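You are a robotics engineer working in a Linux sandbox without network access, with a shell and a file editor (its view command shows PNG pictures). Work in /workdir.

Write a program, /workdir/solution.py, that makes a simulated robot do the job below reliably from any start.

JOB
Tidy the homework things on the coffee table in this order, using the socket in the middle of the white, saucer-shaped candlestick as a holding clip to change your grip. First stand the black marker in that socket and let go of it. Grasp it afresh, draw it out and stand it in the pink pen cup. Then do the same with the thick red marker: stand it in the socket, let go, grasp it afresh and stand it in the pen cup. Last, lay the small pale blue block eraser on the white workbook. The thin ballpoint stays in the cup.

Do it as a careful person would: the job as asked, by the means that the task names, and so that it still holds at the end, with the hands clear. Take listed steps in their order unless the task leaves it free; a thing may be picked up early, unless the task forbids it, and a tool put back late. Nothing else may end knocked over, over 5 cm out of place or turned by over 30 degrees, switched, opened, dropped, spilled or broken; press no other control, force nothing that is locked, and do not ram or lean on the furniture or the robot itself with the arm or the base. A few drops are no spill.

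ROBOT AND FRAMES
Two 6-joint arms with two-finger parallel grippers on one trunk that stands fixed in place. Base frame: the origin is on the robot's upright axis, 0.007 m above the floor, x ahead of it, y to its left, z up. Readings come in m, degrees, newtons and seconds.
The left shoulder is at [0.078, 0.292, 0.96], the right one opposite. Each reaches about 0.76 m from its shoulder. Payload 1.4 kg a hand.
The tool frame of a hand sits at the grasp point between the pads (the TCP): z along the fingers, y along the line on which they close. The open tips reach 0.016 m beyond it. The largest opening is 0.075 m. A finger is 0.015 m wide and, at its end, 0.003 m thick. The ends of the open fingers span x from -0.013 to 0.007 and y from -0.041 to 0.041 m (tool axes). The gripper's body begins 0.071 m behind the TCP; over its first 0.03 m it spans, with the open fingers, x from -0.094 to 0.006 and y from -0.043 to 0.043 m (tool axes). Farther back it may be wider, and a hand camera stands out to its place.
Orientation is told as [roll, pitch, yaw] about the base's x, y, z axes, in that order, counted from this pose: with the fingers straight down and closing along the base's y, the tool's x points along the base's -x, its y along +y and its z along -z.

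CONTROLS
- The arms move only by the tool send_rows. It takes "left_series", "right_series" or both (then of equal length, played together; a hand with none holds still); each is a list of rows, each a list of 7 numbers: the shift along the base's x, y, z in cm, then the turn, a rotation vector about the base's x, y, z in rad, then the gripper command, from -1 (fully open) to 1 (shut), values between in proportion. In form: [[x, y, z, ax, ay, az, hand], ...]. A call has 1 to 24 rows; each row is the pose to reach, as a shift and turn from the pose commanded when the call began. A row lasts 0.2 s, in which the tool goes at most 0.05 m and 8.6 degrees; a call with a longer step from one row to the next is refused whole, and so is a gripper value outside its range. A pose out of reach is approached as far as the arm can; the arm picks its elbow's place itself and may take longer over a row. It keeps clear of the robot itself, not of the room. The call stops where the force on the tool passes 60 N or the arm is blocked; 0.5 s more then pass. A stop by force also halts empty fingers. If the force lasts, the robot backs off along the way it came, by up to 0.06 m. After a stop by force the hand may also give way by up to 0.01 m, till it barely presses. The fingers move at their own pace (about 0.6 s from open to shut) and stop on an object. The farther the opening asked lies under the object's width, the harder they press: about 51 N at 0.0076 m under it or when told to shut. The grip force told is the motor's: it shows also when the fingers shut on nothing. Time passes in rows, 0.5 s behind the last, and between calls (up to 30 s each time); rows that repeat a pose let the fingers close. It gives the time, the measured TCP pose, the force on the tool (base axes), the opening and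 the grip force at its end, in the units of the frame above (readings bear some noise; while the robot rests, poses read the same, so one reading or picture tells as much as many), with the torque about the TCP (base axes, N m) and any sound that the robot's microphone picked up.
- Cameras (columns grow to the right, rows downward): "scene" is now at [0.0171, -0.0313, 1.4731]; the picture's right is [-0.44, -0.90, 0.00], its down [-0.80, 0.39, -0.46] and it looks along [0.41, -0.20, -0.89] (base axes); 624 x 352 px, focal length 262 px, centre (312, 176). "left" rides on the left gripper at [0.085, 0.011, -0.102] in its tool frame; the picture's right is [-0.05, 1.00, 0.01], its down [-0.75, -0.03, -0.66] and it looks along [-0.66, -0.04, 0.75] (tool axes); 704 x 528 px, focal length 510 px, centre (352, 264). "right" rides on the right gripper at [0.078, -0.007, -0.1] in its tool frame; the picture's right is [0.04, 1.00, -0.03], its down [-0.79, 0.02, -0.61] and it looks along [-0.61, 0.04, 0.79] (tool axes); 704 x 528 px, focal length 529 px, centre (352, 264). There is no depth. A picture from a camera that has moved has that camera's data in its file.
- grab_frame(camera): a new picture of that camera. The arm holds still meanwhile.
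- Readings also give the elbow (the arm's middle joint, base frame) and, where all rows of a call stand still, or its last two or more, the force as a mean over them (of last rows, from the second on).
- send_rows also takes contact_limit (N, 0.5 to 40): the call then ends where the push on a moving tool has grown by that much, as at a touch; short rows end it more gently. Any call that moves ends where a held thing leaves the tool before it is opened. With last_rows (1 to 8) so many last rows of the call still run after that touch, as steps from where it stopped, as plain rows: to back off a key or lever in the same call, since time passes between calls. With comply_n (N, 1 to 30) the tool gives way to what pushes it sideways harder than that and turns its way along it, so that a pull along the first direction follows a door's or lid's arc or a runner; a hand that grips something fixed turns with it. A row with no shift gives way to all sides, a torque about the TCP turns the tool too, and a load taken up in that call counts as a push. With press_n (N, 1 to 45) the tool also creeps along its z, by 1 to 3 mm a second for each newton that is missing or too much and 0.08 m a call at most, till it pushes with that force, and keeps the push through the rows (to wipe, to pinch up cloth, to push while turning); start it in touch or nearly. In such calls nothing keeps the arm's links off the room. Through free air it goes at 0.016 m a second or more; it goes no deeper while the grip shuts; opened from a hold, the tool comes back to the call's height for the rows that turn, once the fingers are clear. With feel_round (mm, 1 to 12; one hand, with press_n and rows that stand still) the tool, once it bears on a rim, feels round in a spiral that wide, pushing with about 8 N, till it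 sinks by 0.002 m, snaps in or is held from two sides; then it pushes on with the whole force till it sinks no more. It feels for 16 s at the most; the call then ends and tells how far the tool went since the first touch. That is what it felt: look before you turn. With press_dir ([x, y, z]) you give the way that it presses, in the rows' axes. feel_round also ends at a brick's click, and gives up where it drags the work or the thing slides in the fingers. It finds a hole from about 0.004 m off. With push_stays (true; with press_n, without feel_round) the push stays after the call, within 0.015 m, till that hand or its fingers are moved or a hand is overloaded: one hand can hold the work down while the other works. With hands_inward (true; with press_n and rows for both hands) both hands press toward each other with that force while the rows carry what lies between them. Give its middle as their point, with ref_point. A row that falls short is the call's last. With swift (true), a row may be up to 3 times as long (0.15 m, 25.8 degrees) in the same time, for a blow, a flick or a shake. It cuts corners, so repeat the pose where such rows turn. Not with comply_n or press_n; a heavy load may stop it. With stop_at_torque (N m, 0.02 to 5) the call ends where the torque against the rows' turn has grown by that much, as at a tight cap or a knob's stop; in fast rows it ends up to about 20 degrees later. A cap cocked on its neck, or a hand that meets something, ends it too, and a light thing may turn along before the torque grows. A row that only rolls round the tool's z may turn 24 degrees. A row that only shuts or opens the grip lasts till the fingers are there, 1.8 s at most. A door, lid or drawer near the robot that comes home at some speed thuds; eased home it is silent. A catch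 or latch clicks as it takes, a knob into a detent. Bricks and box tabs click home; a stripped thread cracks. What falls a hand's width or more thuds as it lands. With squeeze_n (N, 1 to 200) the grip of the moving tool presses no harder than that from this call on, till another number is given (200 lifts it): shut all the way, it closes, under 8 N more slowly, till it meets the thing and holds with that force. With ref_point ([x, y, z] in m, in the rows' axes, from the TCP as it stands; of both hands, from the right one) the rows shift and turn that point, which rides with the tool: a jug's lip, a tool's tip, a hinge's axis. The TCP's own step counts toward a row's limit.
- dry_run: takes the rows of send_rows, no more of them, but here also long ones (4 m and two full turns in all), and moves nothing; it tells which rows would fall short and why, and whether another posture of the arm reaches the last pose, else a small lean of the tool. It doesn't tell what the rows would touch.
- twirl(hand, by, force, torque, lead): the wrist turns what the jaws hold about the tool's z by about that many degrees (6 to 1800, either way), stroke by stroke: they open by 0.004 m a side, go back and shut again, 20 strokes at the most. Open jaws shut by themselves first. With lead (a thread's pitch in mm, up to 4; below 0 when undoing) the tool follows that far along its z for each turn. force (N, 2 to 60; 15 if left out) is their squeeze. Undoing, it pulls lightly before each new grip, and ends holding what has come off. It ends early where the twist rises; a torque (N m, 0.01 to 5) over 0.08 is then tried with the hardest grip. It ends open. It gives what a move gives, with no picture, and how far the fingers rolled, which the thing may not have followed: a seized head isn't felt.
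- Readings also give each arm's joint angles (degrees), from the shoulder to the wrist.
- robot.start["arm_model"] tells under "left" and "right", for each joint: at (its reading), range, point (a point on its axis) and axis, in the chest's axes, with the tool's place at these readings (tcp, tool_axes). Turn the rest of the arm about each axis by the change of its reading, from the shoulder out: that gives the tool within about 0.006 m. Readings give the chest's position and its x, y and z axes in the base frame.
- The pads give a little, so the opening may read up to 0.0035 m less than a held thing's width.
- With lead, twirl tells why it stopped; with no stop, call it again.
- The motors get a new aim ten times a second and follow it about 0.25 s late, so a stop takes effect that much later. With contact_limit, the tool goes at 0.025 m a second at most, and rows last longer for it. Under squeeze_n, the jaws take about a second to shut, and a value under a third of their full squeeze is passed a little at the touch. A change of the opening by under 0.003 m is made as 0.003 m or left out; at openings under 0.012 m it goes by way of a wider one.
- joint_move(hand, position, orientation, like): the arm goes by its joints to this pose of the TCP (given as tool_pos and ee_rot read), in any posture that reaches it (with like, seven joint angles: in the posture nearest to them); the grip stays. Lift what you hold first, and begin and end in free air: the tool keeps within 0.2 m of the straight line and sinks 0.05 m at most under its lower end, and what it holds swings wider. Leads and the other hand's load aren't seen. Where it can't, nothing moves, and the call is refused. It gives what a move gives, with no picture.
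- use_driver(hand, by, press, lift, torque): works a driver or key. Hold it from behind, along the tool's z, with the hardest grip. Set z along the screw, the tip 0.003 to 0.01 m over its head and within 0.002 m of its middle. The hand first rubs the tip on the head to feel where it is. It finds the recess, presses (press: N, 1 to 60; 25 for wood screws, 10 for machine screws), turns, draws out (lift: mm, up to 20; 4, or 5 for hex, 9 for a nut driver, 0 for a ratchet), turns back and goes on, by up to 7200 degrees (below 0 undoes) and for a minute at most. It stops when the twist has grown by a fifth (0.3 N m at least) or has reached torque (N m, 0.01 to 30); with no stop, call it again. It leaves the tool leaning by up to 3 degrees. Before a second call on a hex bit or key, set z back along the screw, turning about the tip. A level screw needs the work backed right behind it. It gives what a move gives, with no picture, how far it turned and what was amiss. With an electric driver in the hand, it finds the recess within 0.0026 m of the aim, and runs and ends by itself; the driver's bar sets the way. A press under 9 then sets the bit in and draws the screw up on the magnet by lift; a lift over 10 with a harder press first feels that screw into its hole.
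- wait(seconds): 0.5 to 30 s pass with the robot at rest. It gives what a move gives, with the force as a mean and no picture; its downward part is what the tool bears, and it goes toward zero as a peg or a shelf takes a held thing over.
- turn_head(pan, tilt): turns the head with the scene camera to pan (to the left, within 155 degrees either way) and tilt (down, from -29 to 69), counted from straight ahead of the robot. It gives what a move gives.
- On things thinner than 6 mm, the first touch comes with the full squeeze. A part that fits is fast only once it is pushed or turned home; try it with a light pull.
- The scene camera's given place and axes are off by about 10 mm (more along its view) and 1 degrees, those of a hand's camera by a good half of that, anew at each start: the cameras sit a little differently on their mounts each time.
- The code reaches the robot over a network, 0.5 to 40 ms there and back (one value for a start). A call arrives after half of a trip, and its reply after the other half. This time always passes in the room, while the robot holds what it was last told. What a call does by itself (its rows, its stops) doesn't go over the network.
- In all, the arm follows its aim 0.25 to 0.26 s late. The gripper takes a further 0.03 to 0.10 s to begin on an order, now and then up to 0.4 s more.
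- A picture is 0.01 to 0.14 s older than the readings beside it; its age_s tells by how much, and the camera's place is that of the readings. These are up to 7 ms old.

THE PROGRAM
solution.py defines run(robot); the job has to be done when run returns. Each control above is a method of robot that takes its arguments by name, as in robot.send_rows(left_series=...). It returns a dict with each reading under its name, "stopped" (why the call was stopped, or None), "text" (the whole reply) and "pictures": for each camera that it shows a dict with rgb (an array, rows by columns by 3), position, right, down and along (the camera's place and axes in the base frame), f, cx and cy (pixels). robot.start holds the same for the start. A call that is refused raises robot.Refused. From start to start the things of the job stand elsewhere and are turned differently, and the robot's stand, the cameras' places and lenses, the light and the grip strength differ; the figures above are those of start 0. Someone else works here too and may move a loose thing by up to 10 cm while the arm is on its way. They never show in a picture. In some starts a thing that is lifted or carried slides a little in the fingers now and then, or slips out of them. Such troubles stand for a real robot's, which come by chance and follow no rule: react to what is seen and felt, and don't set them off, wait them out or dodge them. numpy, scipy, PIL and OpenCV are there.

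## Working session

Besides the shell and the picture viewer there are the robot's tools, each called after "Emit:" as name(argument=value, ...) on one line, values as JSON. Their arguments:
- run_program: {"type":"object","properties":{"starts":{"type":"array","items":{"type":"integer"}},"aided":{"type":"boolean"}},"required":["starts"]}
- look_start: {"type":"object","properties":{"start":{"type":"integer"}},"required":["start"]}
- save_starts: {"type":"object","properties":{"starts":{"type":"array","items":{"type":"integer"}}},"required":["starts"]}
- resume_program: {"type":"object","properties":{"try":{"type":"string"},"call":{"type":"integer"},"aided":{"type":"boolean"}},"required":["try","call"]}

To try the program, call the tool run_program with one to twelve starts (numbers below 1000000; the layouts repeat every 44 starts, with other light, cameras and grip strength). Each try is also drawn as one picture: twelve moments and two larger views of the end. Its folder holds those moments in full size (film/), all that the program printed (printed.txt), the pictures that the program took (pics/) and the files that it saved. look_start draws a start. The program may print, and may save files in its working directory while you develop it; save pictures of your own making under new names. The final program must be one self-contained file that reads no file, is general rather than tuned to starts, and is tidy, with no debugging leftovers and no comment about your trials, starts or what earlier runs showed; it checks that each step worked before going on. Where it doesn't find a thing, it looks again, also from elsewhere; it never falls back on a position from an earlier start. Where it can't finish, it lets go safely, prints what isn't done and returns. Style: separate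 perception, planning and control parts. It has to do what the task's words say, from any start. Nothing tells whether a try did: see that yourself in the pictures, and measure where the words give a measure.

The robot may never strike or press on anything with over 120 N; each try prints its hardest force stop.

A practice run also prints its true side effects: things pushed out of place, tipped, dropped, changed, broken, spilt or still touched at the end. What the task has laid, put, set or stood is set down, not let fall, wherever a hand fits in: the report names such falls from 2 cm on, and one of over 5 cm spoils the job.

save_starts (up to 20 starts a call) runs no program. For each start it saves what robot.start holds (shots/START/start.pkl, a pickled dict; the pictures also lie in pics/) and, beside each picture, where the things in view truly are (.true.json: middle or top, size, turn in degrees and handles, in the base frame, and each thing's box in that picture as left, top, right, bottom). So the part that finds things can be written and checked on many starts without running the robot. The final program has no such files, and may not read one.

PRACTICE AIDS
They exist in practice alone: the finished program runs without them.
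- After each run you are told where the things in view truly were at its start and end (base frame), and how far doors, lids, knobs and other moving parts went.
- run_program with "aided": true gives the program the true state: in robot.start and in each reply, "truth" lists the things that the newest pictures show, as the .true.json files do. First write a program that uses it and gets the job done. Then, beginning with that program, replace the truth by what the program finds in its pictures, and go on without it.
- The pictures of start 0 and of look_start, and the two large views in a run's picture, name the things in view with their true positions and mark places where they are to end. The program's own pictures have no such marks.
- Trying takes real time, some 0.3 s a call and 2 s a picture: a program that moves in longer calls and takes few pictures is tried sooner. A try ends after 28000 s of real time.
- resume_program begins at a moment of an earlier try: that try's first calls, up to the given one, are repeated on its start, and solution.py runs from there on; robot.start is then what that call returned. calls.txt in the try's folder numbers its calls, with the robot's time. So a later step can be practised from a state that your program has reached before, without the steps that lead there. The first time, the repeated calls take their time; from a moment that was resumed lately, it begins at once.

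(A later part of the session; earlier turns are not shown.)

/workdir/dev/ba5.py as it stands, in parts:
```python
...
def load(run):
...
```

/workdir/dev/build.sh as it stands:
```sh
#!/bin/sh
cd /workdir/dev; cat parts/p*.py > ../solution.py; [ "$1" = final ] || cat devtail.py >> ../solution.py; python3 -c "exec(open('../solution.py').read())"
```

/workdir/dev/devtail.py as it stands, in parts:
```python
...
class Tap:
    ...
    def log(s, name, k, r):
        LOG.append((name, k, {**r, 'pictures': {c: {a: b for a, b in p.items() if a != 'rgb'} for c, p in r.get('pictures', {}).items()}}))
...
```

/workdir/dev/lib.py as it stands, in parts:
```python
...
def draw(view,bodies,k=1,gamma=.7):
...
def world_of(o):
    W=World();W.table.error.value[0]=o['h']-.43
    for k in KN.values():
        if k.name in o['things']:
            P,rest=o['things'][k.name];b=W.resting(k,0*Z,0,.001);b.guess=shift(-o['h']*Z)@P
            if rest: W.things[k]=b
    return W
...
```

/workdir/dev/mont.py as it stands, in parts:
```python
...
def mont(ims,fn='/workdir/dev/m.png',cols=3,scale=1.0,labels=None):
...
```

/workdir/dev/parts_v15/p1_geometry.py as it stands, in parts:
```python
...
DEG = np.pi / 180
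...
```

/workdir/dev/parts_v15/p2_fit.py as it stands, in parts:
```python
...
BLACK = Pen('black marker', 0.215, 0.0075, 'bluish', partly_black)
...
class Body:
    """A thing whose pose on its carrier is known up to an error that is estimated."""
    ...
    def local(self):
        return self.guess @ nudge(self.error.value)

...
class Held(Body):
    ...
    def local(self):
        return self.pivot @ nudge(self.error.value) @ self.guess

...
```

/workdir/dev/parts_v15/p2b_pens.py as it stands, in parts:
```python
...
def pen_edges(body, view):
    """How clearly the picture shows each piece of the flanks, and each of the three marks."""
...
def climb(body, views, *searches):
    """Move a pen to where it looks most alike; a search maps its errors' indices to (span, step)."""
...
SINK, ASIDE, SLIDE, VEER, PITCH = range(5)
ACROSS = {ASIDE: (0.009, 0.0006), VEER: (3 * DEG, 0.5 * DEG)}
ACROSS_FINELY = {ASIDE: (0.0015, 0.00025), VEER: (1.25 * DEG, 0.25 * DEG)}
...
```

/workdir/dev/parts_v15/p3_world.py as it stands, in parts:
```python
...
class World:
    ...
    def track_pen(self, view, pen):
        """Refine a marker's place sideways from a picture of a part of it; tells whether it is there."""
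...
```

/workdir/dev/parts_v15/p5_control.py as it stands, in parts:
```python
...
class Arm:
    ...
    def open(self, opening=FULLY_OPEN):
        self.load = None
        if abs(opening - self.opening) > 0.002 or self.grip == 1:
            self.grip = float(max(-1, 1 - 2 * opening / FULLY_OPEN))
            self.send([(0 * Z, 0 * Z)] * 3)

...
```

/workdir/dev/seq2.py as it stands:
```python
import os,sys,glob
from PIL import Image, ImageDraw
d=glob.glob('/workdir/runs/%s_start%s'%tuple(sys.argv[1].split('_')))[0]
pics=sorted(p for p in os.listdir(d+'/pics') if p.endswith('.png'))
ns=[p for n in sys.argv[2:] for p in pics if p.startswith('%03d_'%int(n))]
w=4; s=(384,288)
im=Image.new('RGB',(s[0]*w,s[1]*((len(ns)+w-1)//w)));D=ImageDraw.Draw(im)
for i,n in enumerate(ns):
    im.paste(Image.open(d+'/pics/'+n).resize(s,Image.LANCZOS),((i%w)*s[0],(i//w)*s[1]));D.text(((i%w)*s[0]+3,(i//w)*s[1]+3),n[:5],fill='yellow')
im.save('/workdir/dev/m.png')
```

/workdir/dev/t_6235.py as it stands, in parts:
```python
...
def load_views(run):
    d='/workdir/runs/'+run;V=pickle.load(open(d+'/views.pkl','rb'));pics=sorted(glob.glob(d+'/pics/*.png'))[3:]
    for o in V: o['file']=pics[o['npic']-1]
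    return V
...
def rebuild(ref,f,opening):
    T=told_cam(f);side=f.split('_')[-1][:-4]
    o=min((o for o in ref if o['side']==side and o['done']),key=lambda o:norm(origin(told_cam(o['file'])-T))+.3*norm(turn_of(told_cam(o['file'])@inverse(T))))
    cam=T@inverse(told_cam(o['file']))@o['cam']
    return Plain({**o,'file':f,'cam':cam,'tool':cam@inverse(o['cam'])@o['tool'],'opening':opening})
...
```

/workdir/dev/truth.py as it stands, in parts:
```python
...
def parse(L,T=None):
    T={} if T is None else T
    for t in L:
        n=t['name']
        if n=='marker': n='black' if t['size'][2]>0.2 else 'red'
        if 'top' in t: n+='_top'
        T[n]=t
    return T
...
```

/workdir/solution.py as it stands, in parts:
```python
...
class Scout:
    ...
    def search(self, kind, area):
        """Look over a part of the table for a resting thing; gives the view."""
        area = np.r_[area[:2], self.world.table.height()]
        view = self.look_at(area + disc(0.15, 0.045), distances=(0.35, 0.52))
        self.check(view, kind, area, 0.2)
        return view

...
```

View /workdir/dev/m.png

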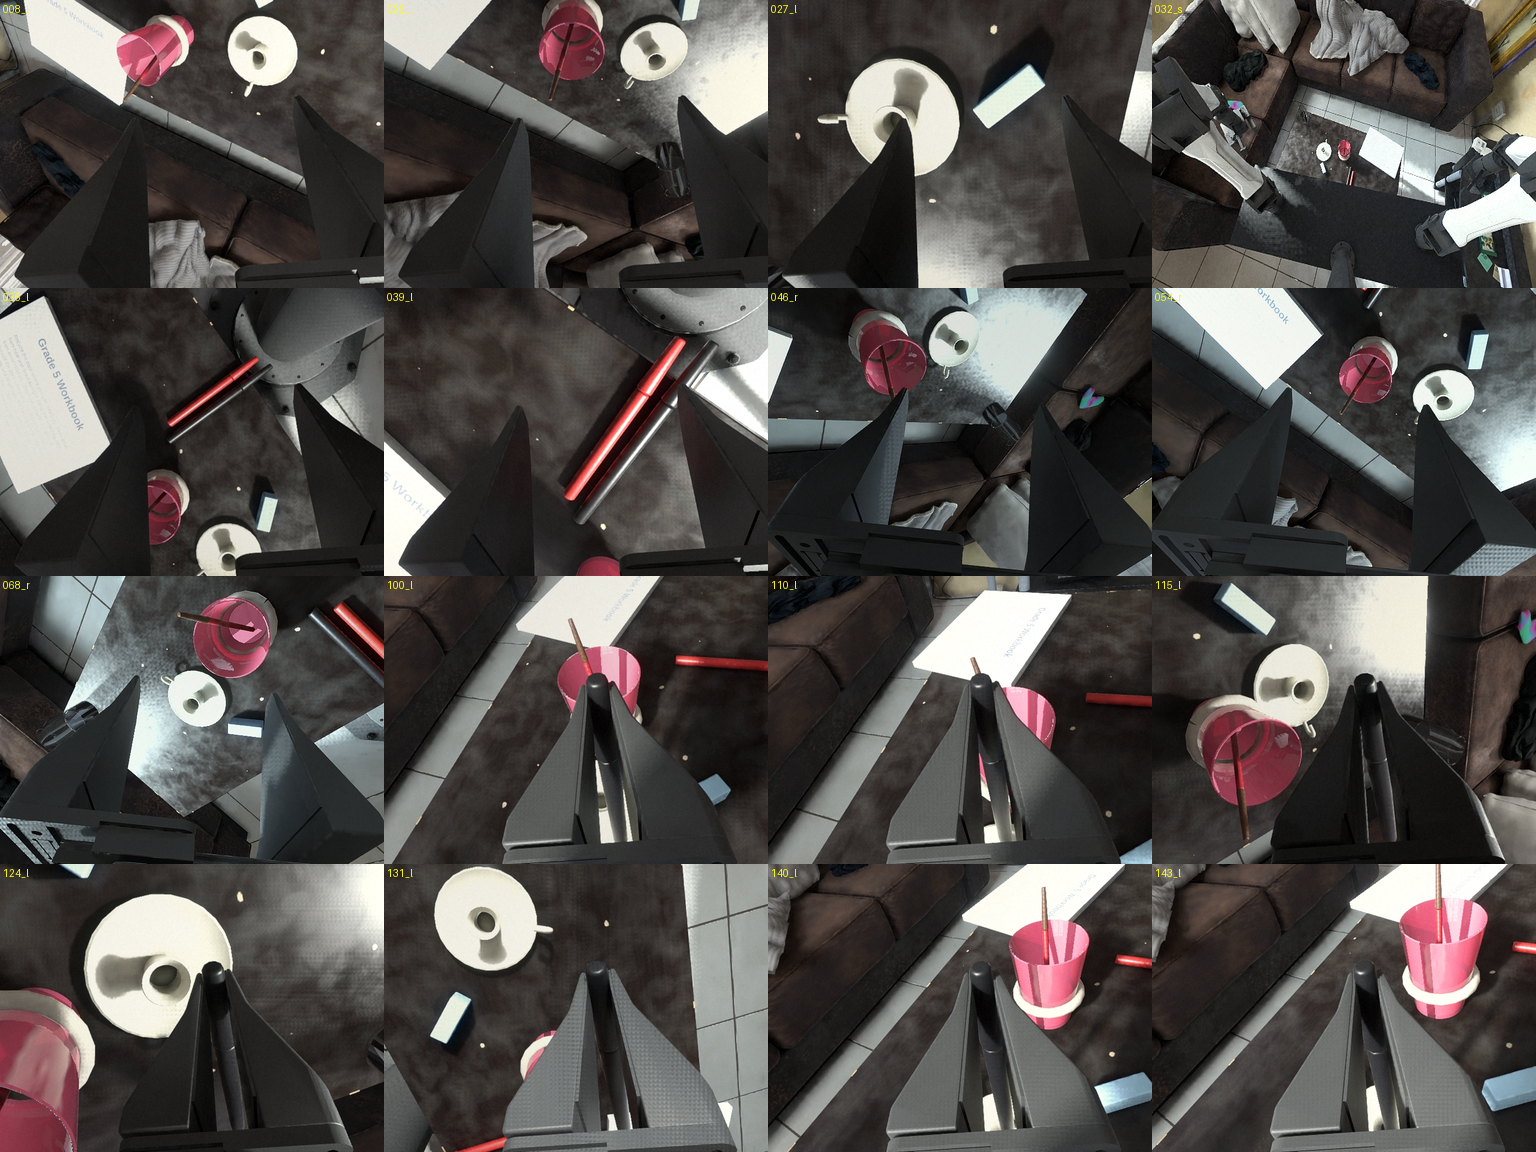

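```bash
cd /workdir/dev && python3 seq2.py 070_6502 070 073 080 092 102 104 106 117 164 175 182 191; cat /workdir/runs/070_start6502/calls.txt | sed -n 70,92p; cat parts/p2b_pens.py | sed -n 1,112p
```

```text
70 161.2 s send_rows
71 161.2 s grab_frame
72 163.2 s send_rows
73 164.3 s send_rows
74 166.3 s send_rows
75 171.9 s send_rows
76 173.8 s send_rows
77 173.9 s grab_frame
78 176.2 s send_rows
79 176.2 s grab_frame
80 178.8 s send_rows
81 178.8 s grab_frame
82 181.6 s send_rows
83 181.7 s grab_frame
84 184.7 s send_rows
85 185.8 s send_rows
86 185.9 s grab_frame
87 191.1 s send_rows
88 196.9 s send_rows
89 199.3 s send_rows
90 199.3 s grab_frame
91 203.0 s send_rows
92 203.1 s grab_frame


# ======================================================================================
# Perception, 3: pens. They are glossy and mirror their surroundings, so they are known by
# their edges alone, whichever side is lighter: both flanks, both ends and the cap's groove.
# ======================================================================================

def facing_pose(body, view):
    """A pen's pose in the camera's axes, spun so that its x points toward the camera."""
    pose = inverse(view.camera()) @ body.pose(view)
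    middle, along = origin(pose), axis(pose, 2)
    front = unit(times(dot(middle, along), along) - middle)
    return frame(np.stack([front, np.cross(along, front), along], -1), middle)


def broadside(facing):
    """How much a view of a pen counts: nothing from its end, fully from a little aside."""
    return np.clip(-6 * dot(unit(origin(facing)), axis(facing, 0)) - 0.3, 0, 1)


def pen_contrast(body, views):
    """How a pen stands out from both its sides: a rough measure that bears a few millimetres' error."""
    z, y = grid(np.linspace(-0.4, 0.45, 10) * body.kind.length, np.array([-1.5, -0.5, 0.5, 1.5]) * body.kind.radius)
    total = 0
    for view in views:
        facing = facing_pose(body, view)
        pixels = view.pixels(place(facing, times(y, Y) + times(z, Z))).reshape(-1, 10, 4, 2)
        left, inner, right = norm(np.diff(sample(view.colours()[0], pixels), axis=2)).T
        contrast = np.maximum(np.minimum(left, right) - 0.3 * inner, 0) * view.shows(pixels.mean(2)).T
        total = total + (0.5 + 0.5 * broadside(facing)) * np.sqrt(saturate(contrast / 4).mean(0))
    return total


def pen_edges(body, view):
    """How clearly the picture shows each piece of the flanks, and each of the three marks."""
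    facing = facing_pose(body, view)
    middle, along = origin(facing), axis(facing, 2)
    way = unit(view.pixels(middle + 0.001 * along) - view.pixels(middle))[..., None, None, :]
    marks = body.kind.marks
    hidden_face = marks[:, :1, 2] * (dot(middle, along)[..., None, None] + marks[:, :1, 2]) > 0
    marks = np.where((hidden_face | [[False], [True], [False]])[..., None], marks, marks * [-1, 1, 1])

    def clearness(groups, normal, play):
        points = place(facing[..., None, :, :], groups)
        pixels = view.pixels(points)
        shown = view.shows(pixels)
        share = (shown / np.maximum(shown.sum(-1, keepdims=True), 5)).astype(np.float32)[..., None, :]
        play = np.clip(0.00045 * view.focal / points[..., 2:].mean(-2, keepdims=True), play, 2.2)
        best = 0
        for step, weight in ((-play, 0.75), (0, 1), (play, 0.75)):
            slopes = [share @ sample(s, pixels + step * normal) for s in view.colours()[1]]
            slope = np.stack(slopes, -1)[..., 0, :, :]
            across, aslant = norm(dot(slope, normal)), norm(dot(slope, normal[..., ::-1] * [1, -1]))
            best = np.maximum(best, weight * (across - aslant))
        return np.where(shown.mean(-1) > 0.35, saturate(best / 1.5), np.nan)

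    return clearness(body.kind.flanks, way[..., ::-1] * [1, -1], 0.9), clearness(marks, way, 1.5)


def pen_likeness(body, views):
    """From 0 to 1, how much the pictures look like the pen at its present pose."""
    total = weights = 0
    for view in views:
        weight = broadside(facing_pose(body, view))
        flanks, marks = (np.log((0.12 + np.nan_to_num(clear, nan=0.25)) / 0.37).mean(-1)
                         for clear in pen_edges(body, view))
        total = total + weight * (flanks + body.mark_share * (marks - flanks))
        weights = weights + weight
    return 0.37 * np.exp(total / np.maximum(weights, 0.6 * len(views))) - 0.12


def pen_colour(body, views, from_part=-0.45):
    """The share of a pen that has its colour, from a part of its length above the middle on."""
    z, y = grid(np.linspace(from_part, 0.46, 8) * body.kind.length, np.linspace(-0.5, 0.5, 5) * body.kind.radius)
    shares = []
    for view in views:
        pixels = view.pixels(place(facing_pose(body, view), times(y, Y) + times(z, Z)))
        pixels = pixels.reshape(pixels.shape[:-2] + (8, 5, 2))
        coloured = body.kind.colour(*np.moveaxis(sample(view.rgb, pixels).astype(np.float32), -1, 0))
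        shares.append(np.where(view.shows(pixels[..., 2, :]), coloured, 0.5).mean(-1))
    return np.mean(shares, 0)


def climb(body, views, *searches):
    """Move a pen to where it looks most alike; a search maps its errors' indices to (span, step)."""
    def likeness_at(errors):
        body.error.value = errors
        return pen_likeness(body, views)

    for search in searches:
        offsets = [[0.0]] * 6
        for index, (span, step) in search.items():
            offsets[index] = np.arange(-span, span + step / 2, step)
        trials = body.error.value + np.stack(grid(*offsets), -1)
        likeness = in_batches(likeness_at, trials)
        best = (likeness - 0.02 * np.log1p(norm(trials / body.error.sigma) ** 2)).argmax()
        body.error.value, body.score = trials[best], likeness[best]
    return body


def most_alike(bodies, least):
    return max([body for body in bodies if body.score > least], key=lambda body: body.score, default=None)


# A pen's errors: shifts along its x (down, as it lies), y (aside) and z, and turns about x and y.
SINK, ASIDE, SLIDE, VEER, PITCH = range(5)
ACROSS = {ASIDE: (0.009, 0.0006), VEER: (3 * DEG, 0.5 * DEG)}
ACROSS_FINELY = {ASIDE: (0.0015, 0.00025), VEER: (1.25 * DEG, 0.25 * DEG)}
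LENGTHWISE = {SLIDE: (0.09, 0.001)}
SHIFT_FINELY = {SINK: (0.002, 0.001), ASIDE: (0.001, 0.0005), SLIDE: (0.004, 0.0005)}
PITCH_FINELY = {SINK: (0.003, 0.0005), PITCH: (2 * DEG, 0.25 * DEG)}
SETTLED = {PITCH: (1.2 * DEG, 0.2 * DEG), SLIDE: (0.003, 0.001)}
```

View /workdir/dev/m.png

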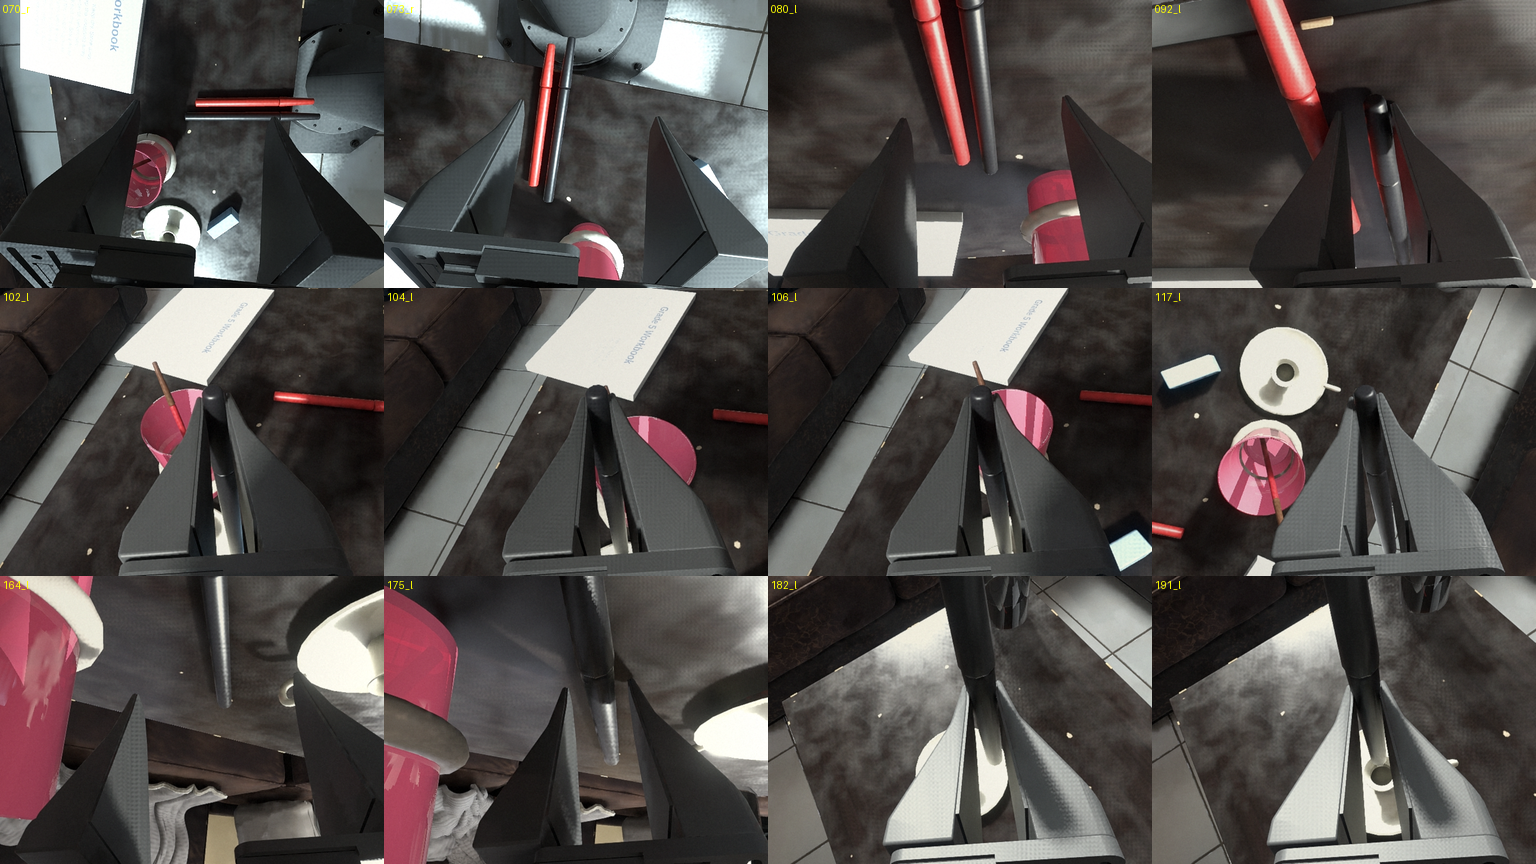

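```bash
cd /workdir/dev && cat truth.py inj6.py inj7.py inj8.py | cut -c1-220; grep -n "touch_down" /workdir/runs/065_start6374/trace.txt | tail -8; cat > t_cup.py <<'EOF'
import sys,pickle,numpy as np,truth as tr
np.set_printoptions(precision=0,suppress=True,linewidth=200)
d='/workdir/runs/%s_start%s'%tuple(sys.argv[1].split('_'));side=sys.argv[2];a,b=map(int,sys.argv[3:5])
L=pickle.load(open(d+'/log.pkl','rb'));T={}
for i,(n,k,r) in enumerate(L):
    F=tr.parse(r.get('truth',[]));T.update(F)
    if a<=i<=b and side+'_tool_pos' in r:
        c=np.array(T['pen cup']['centre'])-[0,0,.0625]
        print(i,n[:4],(np.array(r[side+'_tool_pos'])-c)*1000,np.array(r[side+'_contact_force']),'%.1f'%(r[side+'_gripper_width']*1000),*['%s%s'%(m[:3],(np.array(F[m]['centre'])-c)*1000) for m in('red','black','ballpoint pen') if m in F])
EOF
```

```text
import json,os,pickle,numpy as np
def parse(L,T=None):
    T={} if T is None else T
    for t in L:
        n=t['name']
        if n=='marker': n='black' if t['size'][2]>0.2 else 'red'
        if 'top' in t: n+='_top'
        T[n]=t
    return T
def truth(s):
    T={}
    for c in ('scene','left','right'):
        parse(json.load(open(f'/workdir/shots/{s}/pics/000_{c}.true.json'))['things'],T)
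    return T
def start(s): return pickle.load(open(f'/workdir/shots/{s}/start.pkl','rb'))

# more detail in the trace; no faults
_mh = measure_held
def measure_held(load, views):
    b = _mh(load, views); e = b.error.value
    TRACE[-1] += ' well %d end %.2f slant %.0f->%.0f slide %.0f' % (b.well_seen, b.end_clearness, *[np.arctan2(P[0, 2], -P[2, 2]) / DEG for P in (load.local(), b.local())], e[SLIDE] * 1e3); return b
_travel, _D = Scout.travel, []
def _tr(s, arm, joints):
    try: return _travel(s, arm, joints)
    except Setback as e:
        if 'clear way' in str(e):
            sp = Space(arm, s.world, other_stays=True)
            TRACE.append('%d NOWAY from %.4f to %.4f margin %.4f at %s' % (len(LOG) - 1, sp.clearance(arm.joints()), sp.clearance(joints), arm.linkage().margin(joints), [f.name for f in traceback.extract_stack() if f.nam
            if len(_D) < 3:
                _D.append(dict(side=arm.side, q0=arm.joints(), q1=joints, caps=sp.capsules, balls=sp.balls, floor=sp.floor, explored=sp.explored.data, tool0=arm.pose(), tool1=arm.linkage().tool(joints),
                               load=arm.load and arm.load.local(), things={k.name: b.pose() for k, b in s.world.things.items()}))
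                pickle.dump(_D, open('noway.pkl', 'wb'))
        raise
Scout.travel = _tr

# trace routes and the pens' leans; no faults
ROUTES = []
_route = Space.route
def _rt(s, start, goal):
    way, cl = _route(s, start, goal); W = JOB[0].world
    ROUTES.append(dict(i=len(LOG) - 1, side=s.linkage.side, start=start, way=way, cl=cl, ends=(s.clearance(start), s.clearance(goal)), things={k.name: b.pose() for k, b in W.things.items()}))
    if cl < 0.03: TRACE.append('%d ROUTE %.0f ends %.0f %.0f' % (len(LOG) - 1, cl * 1e3, s.clearance(start) * 1e3, s.clearance(goal) * 1e3))
    pickle.dump(ROUTES, open('routes.pkl', 'wb'))
    return way, cl
Space.route = _rt
_ss = World.sight_standing
def _sst(s, views, pen, holder):
    r = _ss(s, views, pen, holder)
    TRACE.append('%d STANDING %s | %s' % (len(LOG) - 1, [k.name for k in r], [(b.kind.name[:3], ((b.position() - s.things[holder].position()) * 1e3).round().tolist()) for b in s.pens_in(holder)])); return r
World.sight_standing = _sst

# fault: the black marker is not seen in the socket at first
_ds, _N = World.detect_standing, [0]
def _dst(s, views, pen, holder):
    if pen is BLACK and holder is CANDLESTICK and _N[0] < 3:
        _N[0] += 1; TRACE.append('INJECT unseen'); return None
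    return _ds(s, views, pen, holder)
World.detect_standing = _dst
_trace(Scout, 'in_place')
130:135    touch_down(left 0.0450 [-0.02  0.05 -1.  ]) -> -0.0044
150:169   touch_down(left 0.0080) -> -0.0042
167:194    touch_down(left 0.0120 [-0.05  0.03 -1.  ]) -> inf
168:202    touch_down(left 0.0220 [-0.05  0.03 -1.  ]) -> -0.0036
222:253    touch_down(left 0.0450 [ 0.02 -0.05 -1.  ]) -> -0.0200
238:284    touch_down(left 0.0450 [ 0.02 -0.05 -1.  ]) -> -0.0231
267:319   touch_down(left -0.0010) -> inf
272:330    touch_down(left) -> -0.0064
```

```bash
cd /workdir/dev && sed -n 212,240p /workdir/runs/065_start6374/trace.txt | cut -c1-170; python3 t_cup.py 065_6374 left 252 270;  python3 t_cup.py 065_6374 left 295 306
```

```text
233   plan_regrasp(red marker) -> 0.0114 left
235   in_place(candlestick) -> False
235    detect(candlestick [0.41 0.41 0.44] 0.0300) -> candlestick:0.79
235   track_pen(red marker) -> False
239   grasp(left red marker)
245   deliver(left pen cup)
249 ROUTE 23 ends 67 23
251    measure_held(red marker:0.00) -> red marker:0.59 well 1 end 0.77 slant -0->1 slide 23
251    check(pen cup) -> 0.0020
251     detect(pen cup [0.43 0.25 0.44] 0.0500) -> pen cup:0.63
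253    touch_down(left 0.0450 [ 0.02 -0.05 -1.  ]) -> -0.0200
270    find(pen cup) -> True
272     check(pen cup) -> 0.0076
272      detect(pen cup [0.43 0.25 0.44] 0.1200) -> pen cup:0.68
272    find_standing(ballpoint pen cup) -> True
274     check(pen cup [0.43 0.25 0.44]) -> 0.0039
274      detect(pen cup [0.43 0.25 0.44] 0.1200) -> pen cup:0.59
276     check(pen cup [0.43 0.25 0.44]) -> 0.0025
276      detect(pen cup [0.43 0.25 0.44] 0.1200) -> pen cup:0.68
276     detect_standing(black marker pen cup) -> black marker:0.80
276     detect_standing(ballpoint pen cup) -> ballpoint:0.54
276 STANDING ['black marker', 'ballpoint'] | [('bal', [24.0, 0.0, 87.0]), ('bla', [27.0, -9.0, 109.0])]
280 ROUTE 23 ends 66 23
282    measure_held(red marker:0.59) -> red marker:0.48 well 1 end 0.73 slant 1->2 slide 0
282    check(pen cup) -> 0.0004
282     detect(pen cup [0.43 0.25 0.44] 0.0500) -> pen cup:0.66
284    touch_down(left 0.0450 [ 0.02 -0.05 -1.  ]) -> -0.0231
303  advance_marker(red marker) -> True
303   locate(red marker) -> pen cup
252 send [-10.  21. 280.] [-0.  0.  2.] 11.2 red[-10.  10. 212.] bla[ 27.  -6. 110.] bal[19.  4. 87.]
253 send [ -7.  24. 272.] [-3. -0.  2.] 11.2 red[ -6.  10. 204.] bla[ 27.  -6. 110.] bal[19.  4. 87.]
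254 send [ -7.  23. 271.] [-2. -0.  2.] 11.2 red[ -6.  10. 202.] bla[ 27.  -6. 110.] bal[19.  4. 87.]
255 send [ -8.  23. 262.] [-2.  0.  2.] 11.2 red[ -8.  10. 194.] bla[ 27.  -6. 110.] bal[19.  4. 87.]
256 send [ -7.  21. 253.] [-5.  1.  4.] 11.2 red[ -6.  10. 186.] bla[ 27.  -6. 110.] bal[19.  4. 87.]
257 send [ -8.  21. 244.] [-3.  0.  3.] 11.2 red[ -7.  10. 176.] bla[ 27.  -6. 110.] bal[19.  4. 87.]
258 send [ -7.  21. 235.] [-2.  1.  3.] 11.2 red[ -6.  10. 166.] bla[ 27.  -6. 110.] bal[19.  4. 87.]
259 send [ -5.  20. 226.] [-5.  0.  4.] 11.2 red[ -4.   9. 157.] bla[ 27.  -6. 110.] bal[19.  4. 87.]
260 send [ -6.  19. 217.] [-2.  2.  2.] 11.2 red[ -5.   8. 149.] bla[ 27.  -6. 110.] bal[19.  3. 87.]
261 send [ -7.  17. 207.] [-2.  2.  2.] 11.2 red[ -6.   7. 139.] bla[ 27.  -7. 110.] bal[20.  2. 88.]
262 send [ -6.  17. 198.] [-3.  0.  2.] 11.2 red[ -4.   6. 130.] bla[ 26.  -9. 110.] bal[22.  0. 88.]
263 send [ -5.  16. 190.] [-3.  1.  4.] 11.2 red[ -4.   5. 121.] bla[ 26. -10. 110.] bal[22. -1. 88.]
264 send [ -4.  16. 180.] [-2.  2.  2.] 11.2 red[ -2.   5. 113.] bla[ 26. -10. 110.] bal[22. -1. 88.]
265 send [ -4.  16. 172.] [-2.  1.  2.] 11.2 red[ -2.   5. 105.] bla[ 26. -10. 110.] bal[22. -1. 88.]
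266 send [ -4.  15. 164.] [-2.  1.  4.] 11.2 red[-2.  5. 97.] bla[ 26. -10. 110.] bal[22. -1. 88.]
267 send [ -4.  15. 163.] [-4.  1.  9.] 11.2 red[-2.  4. 97.] bla[ 26. -10. 110.] bal[22. -1. 88.]
268 send [ -3.  15. 163.] [-3.  2. 10.] 11.2 red[-1.  4. 97.] bla[ 26. -10. 110.] bal[22. -1. 88.]
269 send [ -2.  15. 163.] [-2.  0. 11.] 11.2 red[-1.  4. 97.] bla[ 26. -10. 109.] bal[22. -1. 88.]
270 send [ -5.  13. 311.] [ 1.  2. -2.] 11.2 red[ -4.   3. 242.] bla[ 26. -10. 109.] bal[22. -1. 88.]
295 send [ -4.  20. 182.] [-2.  1.  3.] 11.2 red[ -4.  27. 112.] bla[ 26. -10. 109.] bal[22. -1. 88.]
296 send [ -3.  20. 173.] [-3. -0.  3.] 11.2 red[ -4.  27. 104.] bla[ 26. -10. 109.] bal[22. -1. 88.]
297 send [ -2.  20. 166.] [-4.  1.  5.] 11.2 red[-3. 27. 97.] bla[ 27.  -7. 109.] bal[22.  1. 88.]
298 send [ -2.  20. 166.] [-3.  2.  7.] 11.2 red[-3. 27. 97.] bla[ 27.  -7. 109.] bal[22.  1. 88.]
299 send [ -1.  19. 166.] [-3.  1. 11.] 11.2 red[-2. 26. 97.] bla[ 27.  -7. 109.] bal[22.  1. 88.]
300 send [ -0.  17. 160.] [-0.  1.  3.] 35.3 red[-4. 29. 97.] bla[ 27.  -7. 109.] bal[22.  1. 88.]
301 send [ -2.  20. 233.] [ 2. -1. -3.] 35.3 red[-4. 29. 97.] bla[ 27.  -7. 109.] bal[22.  1. 88.]
302 send [ -3.  20. 254.] [ 0. -1. -0.] 35.3 red[-4. 29. 97.] bla[ 27.  -7. 109.] bal[22.  1. 88.]
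303 send [ -6.  19. 254.] [-1. -0. -2.] 74.9 red[-4. 29. 97.] bla[ 27.  -7. 109.] bal[22.  1. 88.]
304 send [-18.  81. 228.] [-2. -2.  3.] 74.9 red[-4. 29. 97.] bla[ 27.  -7. 109.] bal[22.  1. 88.]
306 send [-25.  29. 284.] [ 3.  1. -4.] 74.9 red[-4. 29. 97.] bla[ 27.  -7. 109.] bal[22.  1. 88.]
```

```bash
cd /workdir/dev && cat > t_cup2.py <<'EOF'
import sys,pickle,glob,re,numpy as np,truth as tr
n=0;ds=[]
for f in sorted(glob.glob('/workdir/runs/0[2-9]*/trace.txt')):
    d=f[:-10];Tr=open(f).read().split('\n');ev=[(j,l) for j,l in enumerate(Tr) if re.search(r'touch_down\(\w+ 0.0450',l)]
    if not ev: continue
    L=None
    for j,l in ev:
        n+=1;m=re.search(r'-> (\S+)',l);dep=float(m[1]) if m else np.nan;ds.append(dep)
        if -0.012<dep<0.02: continue
        L=L or pickle.load(open(d+'/log.pkl','rb'));i=int(l.split()[0]);side=re.search(r'\((\w+)',l)[1]
        mh=[x for x in Tr[:j] if 'measure_held' in x][-1];pen='red' if 'red' in mh else 'black';T={}
        for _,_,r in L[:i]: tr.parse(r.get('truth',[]),T)
        z=[tr.parse(r.get('truth',[])).get(pen,{}).get('centre',[0,0,9])[2] for _,_,r in L[i:i+26] if r.get(side+'_gripper_width',1)<.02]
        h=(min(z)-T['pen cup']['centre'][2]+.0625-.0045-(.0925 if pen=='red' else .1075))*1000 if 'pen cup' in T else np.nan
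        print(d[14:],pen,'depth %.0f true height %.0f'%(dep*1e3,h),mh.split('->',1)[1][-45:])
print(n,np.nanpercentile(np.clip(ds,-1,1),[5,25,50,75,95])*1000)
EOF
python3 t_cup2.py; ./build.sh && cat inj6.py inj7.py >> ../solution.py
```

```text
065_start6374 red depth -20 true height -0 ker:0.59 well 1 end 0.77 slant -0->1 slide 23
065_start6374 red depth -23 true height -0 arker:0.48 well 1 end 0.73 slant 1->2 slide 0
9 [-21.86  -4.4   -1.1    1.8    5.12]
```

Emit:
run_program(starts=[6502,6505,6498,6478], aided=true)

```text
start 6502: the program ran to its end; ended at 758 s after 422 calls; force stops 0; side effects: none; picture: runs/071_start6502/film.png
truly, at the start (base frame, m): marker middle [0.254, 0.019, 0.435], turned -97.0 degrees; white candlestick top [0.422, 0.228, 0.432], turned -7.0 degrees; marker middle [0.248, -0.004, 0.435], turned -97.0 degrees; eraser middle [0.318, 0.21, 0.44], turned 125.0 degrees; workbook middle [0.496, -0.219, 0.434], turned 70.0 degrees; enamel candlestick middle [0.434, 0.227, 0.444], turned -7.0 degrees; ballpoint pen middle [0.443, 0.065, 0.514], turned -97.0 degrees; pen cup middle [0.423, 0.067, 0.49], turned -97.0 degrees; glass middle [0.618, 0.436, 0.492], turned -97.0 degrees; coffee table middle [0.414, 0.088, 0.215], turned -98.0 degrees
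truly, at the end (base frame, m): marker middle [0.42, 0.057, 0.539], turned 22.0 degrees; white candlestick top [0.42, 0.229, 0.432], turned -7.0 degrees; marker middle [0.424, 0.08, 0.524], turned 171.0 degrees; eraser middle [0.491, -0.22, 0.454], turned 20.0 degrees; workbook middle [0.496, -0.219, 0.434], turned 70.0 degrees

start 6505: the program ran to its end; ended at 526 s after 311 calls; force stops 0; side effects: none; picture: runs/071_start6505/film.png
truly, at the start (base frame, m): marker middle [0.379, -0.081, 0.462], turned -97.0 degrees; white candlestick top [0.568, 0.178, 0.46], turned -7.0 degrees; marker middle [0.383, -0.011, 0.462], turned -97.0 degrees; eraser middle [0.394, 0.125, 0.468], turned 43.0 degrees; workbook middle [0.524, -0.245, 0.462], turned 173.0 degrees; ballpoint pen middle [0.555, -0.009, 0.541], turned 99.0 degrees; enamel candlestick middle [0.58, 0.177, 0.472], turned -7.0 degrees; pen cup middle [0.574, -0.005, 0.517], turned 99.0 degrees; coffee table middle [0.559, 0.038, 0.231], turned -98.0 degrees
truly, at the end (base frame, m): marker middle [0.549, -0.007, 0.564], turned -4.0 degrees; white candlestick top [0.568, 0.179, 0.46], turned -7.0 degrees; eraser middle [0.526, -0.244, 0.482], turned -17.0 degrees; workbook middle [0.525, -0.244, 0.462], turned 173.0 degrees

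start 6498: the program ran to its end; ended at 624 s after 374 calls; force stops 0; side effects: none; picture: runs/071_start6498/film.png
truly, at the start (base frame, m): marker middle [0.303, 0.041, 0.456], turned -95.0 degrees; white candlestick top [0.483, 0.306, 0.454], turned -5.0 degrees; marker middle [0.304, 0.111, 0.456], turned -95.0 degrees; eraser middle [0.322, 0.198, 0.461], turned -143.0 degrees; workbook middle [0.559, -0.122, 0.456], turned 90.0 degrees; ballpoint pen middle [0.509, 0.144, 0.535], turned -96.0 degrees; pen cup middle [0.49, 0.145, 0.511], turned -95.0 degrees; enamel candlestick middle [0.496, 0.305, 0.466], turned -5.0 degrees; coffee table middle [0.479, 0.166, 0.225], turned -96.0 degrees
truly, at the end (base frame, m): marker middle [0.487, 0.114, 0.56], turned -65.0 degrees; white candlestick top [0.478, 0.303, 0.454], turned -5.0 degrees; marker middle [0.475, 0.15, 0.545], turned 41.0 degrees; eraser middle [0.565, -0.123, 0.475], turned 140.0 degrees; workbook middle [0.559, -0.122, 0.456], turned 90.0 degrees
Trying again: the pen cup is not seen where it was.
Trying again: the candlestick is not seen where it was.
Trying again: the eraser is not seen where it was.

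start 6478: the program ran to its end; ended at 798 s after 478 calls; force stops 0; side effects: none; picture: runs/071_start6478/film.png
truly, at the start (base frame, m): marker middle [0.419, -0.103, 0.45], turned -97.0 degrees; white candlestick top [0.59, 0.109, 0.448], turned -7.0 degrees; marker middle [0.41, -0.079, 0.45], turned -97.0 degrees; eraser middle [0.398, 0.092, 0.455], turned 129.0 degrees; workbook middle [0.566, -0.342, 0.45], turned -177.0 degrees; ballpoint pen middle [0.587, -0.087, 0.529], turned 107.0 degrees; pen cup middle [0.606, -0.08, 0.505], turned 108.0 degrees; enamel candlestick middle [0.603, 0.108, 0.46], turned -7.0 degrees; coffee table middle [0.582, -0.031, 0.225], turned -98.0 degrees
truly, at the end (base frame, m): marker middle [0.586, -0.059, 0.553], turned -31.0 degrees; white candlestick top [0.568, 0.11, 0.448], turned -8.0 degrees; marker middle [0.61, -0.092, 0.539], turned 116.0 degrees; eraser middle [0.573, -0.343, 0.469], turned 73.0 degrees; workbook middle [0.566, -0.342, 0.45], turned -177.0 degrees
Trying again: the black marker is not seen where it was.
Trying again: the black marker is not seen where it was.
```

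```bash
cd /workdir/dev && cp final_v15.py ../solution.py && md5sum ../solution.py; python3 take.py 071; python3 t_cup2.py; cat /workdir/runs/070_start6502/pics/092_left.json; echo; sed -n '/^class HandView/,/^class Outline/p' parts/p2_fit.py; grep -n "IN_THE_FINGERS =" parts/*; cat t_6381.py | head -30; cat t_tr.py | head -30
```

```text
2d9048e6f2f4b1fb132d7a7d0cdad190  ../solution.py
065_start6374 red depth -20 true height -0 ker:0.59 well 1 end 0.77 slant -0->1 slide 23
065_start6374 red depth -23 true height -0 arker:0.48 well 1 end 0.73 slant 1->2 slide 0
17 [-20.62  -4.    -0.7    0.     3.64]
{"position": [0.1452, 0.042, 0.5341], "right": [0.3005, 0.9522, 0.055], "down": [0.6354, -0.243, 0.7329], "along": [0.7112, -0.1853, -0.6781], "f": 524.8, "cx": 352.0, "cy": 264.0, "age_s": 0.11}
class HandView(View):
    def __init__(self, picture, calibration, told_joints, backlash, opening):
        super().__init__(picture)
        self.calibration, self.opening = calibration, opening
        self.joints = told_joints + backlash + calibration.nominal.droop(told_joints)
        self.told_mount = inverse(calibration.nominal.tool(told_joints)) @ self.told
        self.slack = Unknown(*[0.06 * DEG] * 6)

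    def tool(self):
        error = self.calibration.joint_error.value + self.slack.value
        return self.calibration.linkage().tool(self.joints + error)

    def mount(self):
        return self.told_mount @ nudge(self.calibration.mount_error.value)

    def camera(self):
        return self.tool() @ self.mount()

    def unknowns(self):
        return self.calibration.unknowns() + [self.slack]

    def hide_hand(self, margin=3):
        """Mask the hand and nothing else."""
        self.free = np.pad(np.ones(np.subtract(self.rgb.shape[:2], 4), np.uint8), 2)
        base = np.array([(-0.075, 0.002, -0.06), (0.006, 0, -0.08), (0.006, 0.028, -0.07)])
        finger = np.vstack([Finger.EDGE, base]) + (self.opening / 2 + 0.001 * (margin == 0)) * Y
        body = np.array([(6, -70, -67), (6, 70, -67), (6, 70, -120), (6, -70, -120)]) / 1000
        for part in (finger, finger * [1, -1, 1], body):
            self.hide(self.pixels(place(inverse(self.mount()), part)), margin)


class Outline:
parts/p2b_pens.py:113:IN_THE_FINGERS = {PITCH: (24 * DEG, 0.4 * DEG), SLIDE: (0.05, 0.0008)}
from t_6235 import *
ref=load_views('063_start6381');P='/workdir/runs/062_start6381/pics/%d_right.png'
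W=world_of(ref[-1]);U=[rebuild(ref,P%n,.075) for n in(583,585)]
for v in U:
    c=W.detect(v,CUP,W.things[CUP].position(),.1);S=shift(W.things[CUP].position()-c.position());v.o['cam']=S@v.o['cam'];v.o['tool']=S@v.o['tool']
for k in (BLACK,BALLPOINT): W.things[k]=W.standing(k,CUP,0*Z,Z)
print('seen in the cup:',[k.name for k in W.sight_standing(U,RED,CUP)])
for b in W.pens_in(CUP): print(b.kind.name,b.score,((pen_ends(b.pose(),b.kind)-W.things[CUP].position())*1e3).round().tolist())
pickle.dump({b.kind.name:b.local() for b in W.pens_in(CUP)},open('pens6381.pkl','wb'))
mont([draw(v,W.pens_in(CUP))[0:360,200:560] for v in U],cols=2,labels=['a','b'])
from lib import *
def track(W,view,pen):
    known=W.things[pen];body=Body(pen,known.carrier,known.local(),[0.002,0.002,0.003,DEG,DEG,0])
    climb(body,[view],ACROSS,{SLIDE:(0.012,0.0006)},ACROSS_FINELY);fl,mk=pen_edges(body,view);s=body.score;e=body.error.value[SLIDE]
    there=np.nansum(fl)>0.45*max(2,np.isfinite(fl).sum()) and not np.all(mk<0.25) and pen_colour(body,[view])>=.5
    body.error.sigma[SLIDE]=1;climb(body,[view],{SLIDE:(0.11,0.0008)})
    return there,s,body.score,body.error.value[SLIDE]-e,mk,e
lo,hi=map(float,sys.argv[2:4]);R=[];S={}
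for o in data(sys.argv[1]):
    if o['load'] or not o['done']: continue
    for n,k in(('black',BLACK),('red',RED)):
        if k.name not in o['things'] or not o['things'][k.name][1]: continue
        P=o['things'][k.name][0];d=origin(o['tool'])
        if segment_distance((d*LEVEL)[None],*(pen_ends(P,k)*LEVEL))[0]>.012 or not lo<d[2]-P[2,3]<hi: continue
        err=origin(P)-tpos(o['T'],n)-offset(o);W=world_of(o);v=Plain(o);r=track(W,v,k)
        if norm(err*LEVEL)>.012: print('off',o['run'],o['i'],n,'len %.0f side %.0f'%(err@axis(P,2)*1e3,err@np.cross(Z,axis(P,2))*1e3),r[0],'%.2f %.2f %.0f'%(r[1],r[2],r[3]*1e3));continue
        R.append(r[2]-r[1] if abs(r[3])>.01 else 0)
        if not r[0] or R[-1]>.03: print(o['run'],o['i'],n,r[0],'%.2f %.2f %.0f'%(r[1],r[2],r[3]*1e3),r[4])
        g=W.things[k].guess
        for s in(-.09,-.06,-.03,.03,.06,.09):
            W.things[k].guess=g@shift(s*Z);r=track(W,v,k);S.setdefault(s,[]).append((r[0],r[2]-r[1]))
print(len(R),np.sort(R)[-8:]*100)
for s,A in S.items():
    A=np.array(A);print(s,'passes now %d'%A[:,0].sum(),*['%.2f:%d'%(t,(A[:,0]*(A[:,1]<t)).sum()) for t in(.03,.05,.08,.12)])
```

```bash
cd /workdir/dev && sed -n 1,16p t_6235.py | cut -c1-260; sed -n '/^class Pen/,/^def /p' parts/p2_fit.py | head -30; cat > t_6502.py <<'EOF'
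from t_6235 import *
ref=load_views('071_start6502');P='/workdir/runs/070_start6502/pics/%03d_left.png'
o=[o for o in ref if 'black marker' in o['things'] and o['done']][1]
W=world_of(o)
for n,op in((80,.075),(92,.023)):
    v=rebuild(ref,P%n,op);k=W.things[BLACK]
    body=Body(BLACK,k.carrier,k.local(),[0.002,0.002,0.003,DEG,DEG,0])
    climb(body,[v],ACROSS,{SLIDE:(0.012,0.0006)},ACROSS_FINELY);fl,mk=pen_edges(body,v)
    body.error.value[SLIDE]=0;f=climb(Body(BLACK,W.table,body.local(),np.ones(6)),[v],{SLIDE:(.11,.0008)})
    print(n,body.score,fl*10,mk*10,'farther',f.score,f.error.value[SLIDE],[x*10 for x in pen_edges(f,v)],W.track_pen(v,BLACK))
mont([draw(v,[body]),draw(v,[f])],cols=2,labels=['a','b'])
EOF
python3 t_6502.py
```

```text
from lib import *
import json
def load_views(run):
    d='/workdir/runs/'+run;V=pickle.load(open(d+'/views.pkl','rb'));pics=sorted(glob.glob(d+'/pics/*.png'))[3:]
    for o in V: o['file']=pics[o['npic']-1]
    return V
def told_cam(f):
    j=json.load(open(f[:-3]+'json'));return frame(Rotation.from_matrix(np.transpose([j[k] for k in('right','down','along')])).as_matrix(),j['position'])
def rebuild(ref,f,opening):
    T=told_cam(f);side=f.split('_')[-1][:-4]
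    o=min((o for o in ref if o['side']==side and o['done']),key=lambda o:norm(origin(told_cam(o['file'])-T))+.3*norm(turn_of(told_cam(o['file'])@inverse(T))))
    cam=T@inverse(told_cam(o['file']))@o['cam']
    return Plain({**o,'file':f,'cam':cam,'tool':cam@inverse(o['cam'])@o['tool'],'opening':opening})
def prior(pen,slant): return inverse(pen_grip(np.array(pen.length-.026),np.array(slant*DEG),np.array([-.004,0,.004])))@shift(pen.length/2*Z)
def canon(held):
    along=unit(axis(held,2)*[1,0,1]);return frame(np.transpose([np.cross(Y,along),Y,along]),origin(held)*[1,0,1])
class Pen(Kind):
    """A pen's z runs from its middle to its cap; at rest it lies along x."""

    def __init__(self, name, length, radius, cue, colour):
        stations, radii = np.array([-0.5, 0.22, 0.5]) * length, np.array([0.92, 1, 0.62]) * radius
        super().__init__(name, lathe(*zip(radii, stations)), cue, colour, (0.03, 0.003), yaw_step=1.5)
        self.length, self.radius = length, radius
        self.rest = shift(radius * Z) @ turn(np.pi / 2 * Y)
        z = np.linspace(-0.485, 0.485, 40).reshape(4, 1, 10) * length
        y = np.where(z < stations[1], 0.93 * radius, np.interp(z, stations, radii)) * [[1], [-1]]
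        self.flanks = (times(y, Y) + times(z, Z)).reshape(8, 10, 3)
        arc = heading(np.linspace(-40, 40, 7) * DEG)
        self.marks = radii[:, None, None] * arc + times(stations, Z)[:, None]


def whitish(r, g, b):
80 0.5203365241071087 [7.1 7.4 7.5 8.4 7.6 8.4 nan nan] [4.7 7.4 nan] farther 0.5030898508145345 -0.005200000000000635 [array([6.7, 7.1, 7.2, 8.3, 7.7, 8.4, nan, nan]), array([4.5, 6.7, nan])] True
92 0.3027990685308033 [5.3 6.2 nan 8.6 0.6 6.5 0.  1.3] [3.  4.3 nan] farther 0.2813828059815262 -0.06680000000000026 [array([3.3, 4.2, 5.9, 6.2, nan, 8.3, nan, 7.8]), array([4.5, 0. , 1.7])] False
```

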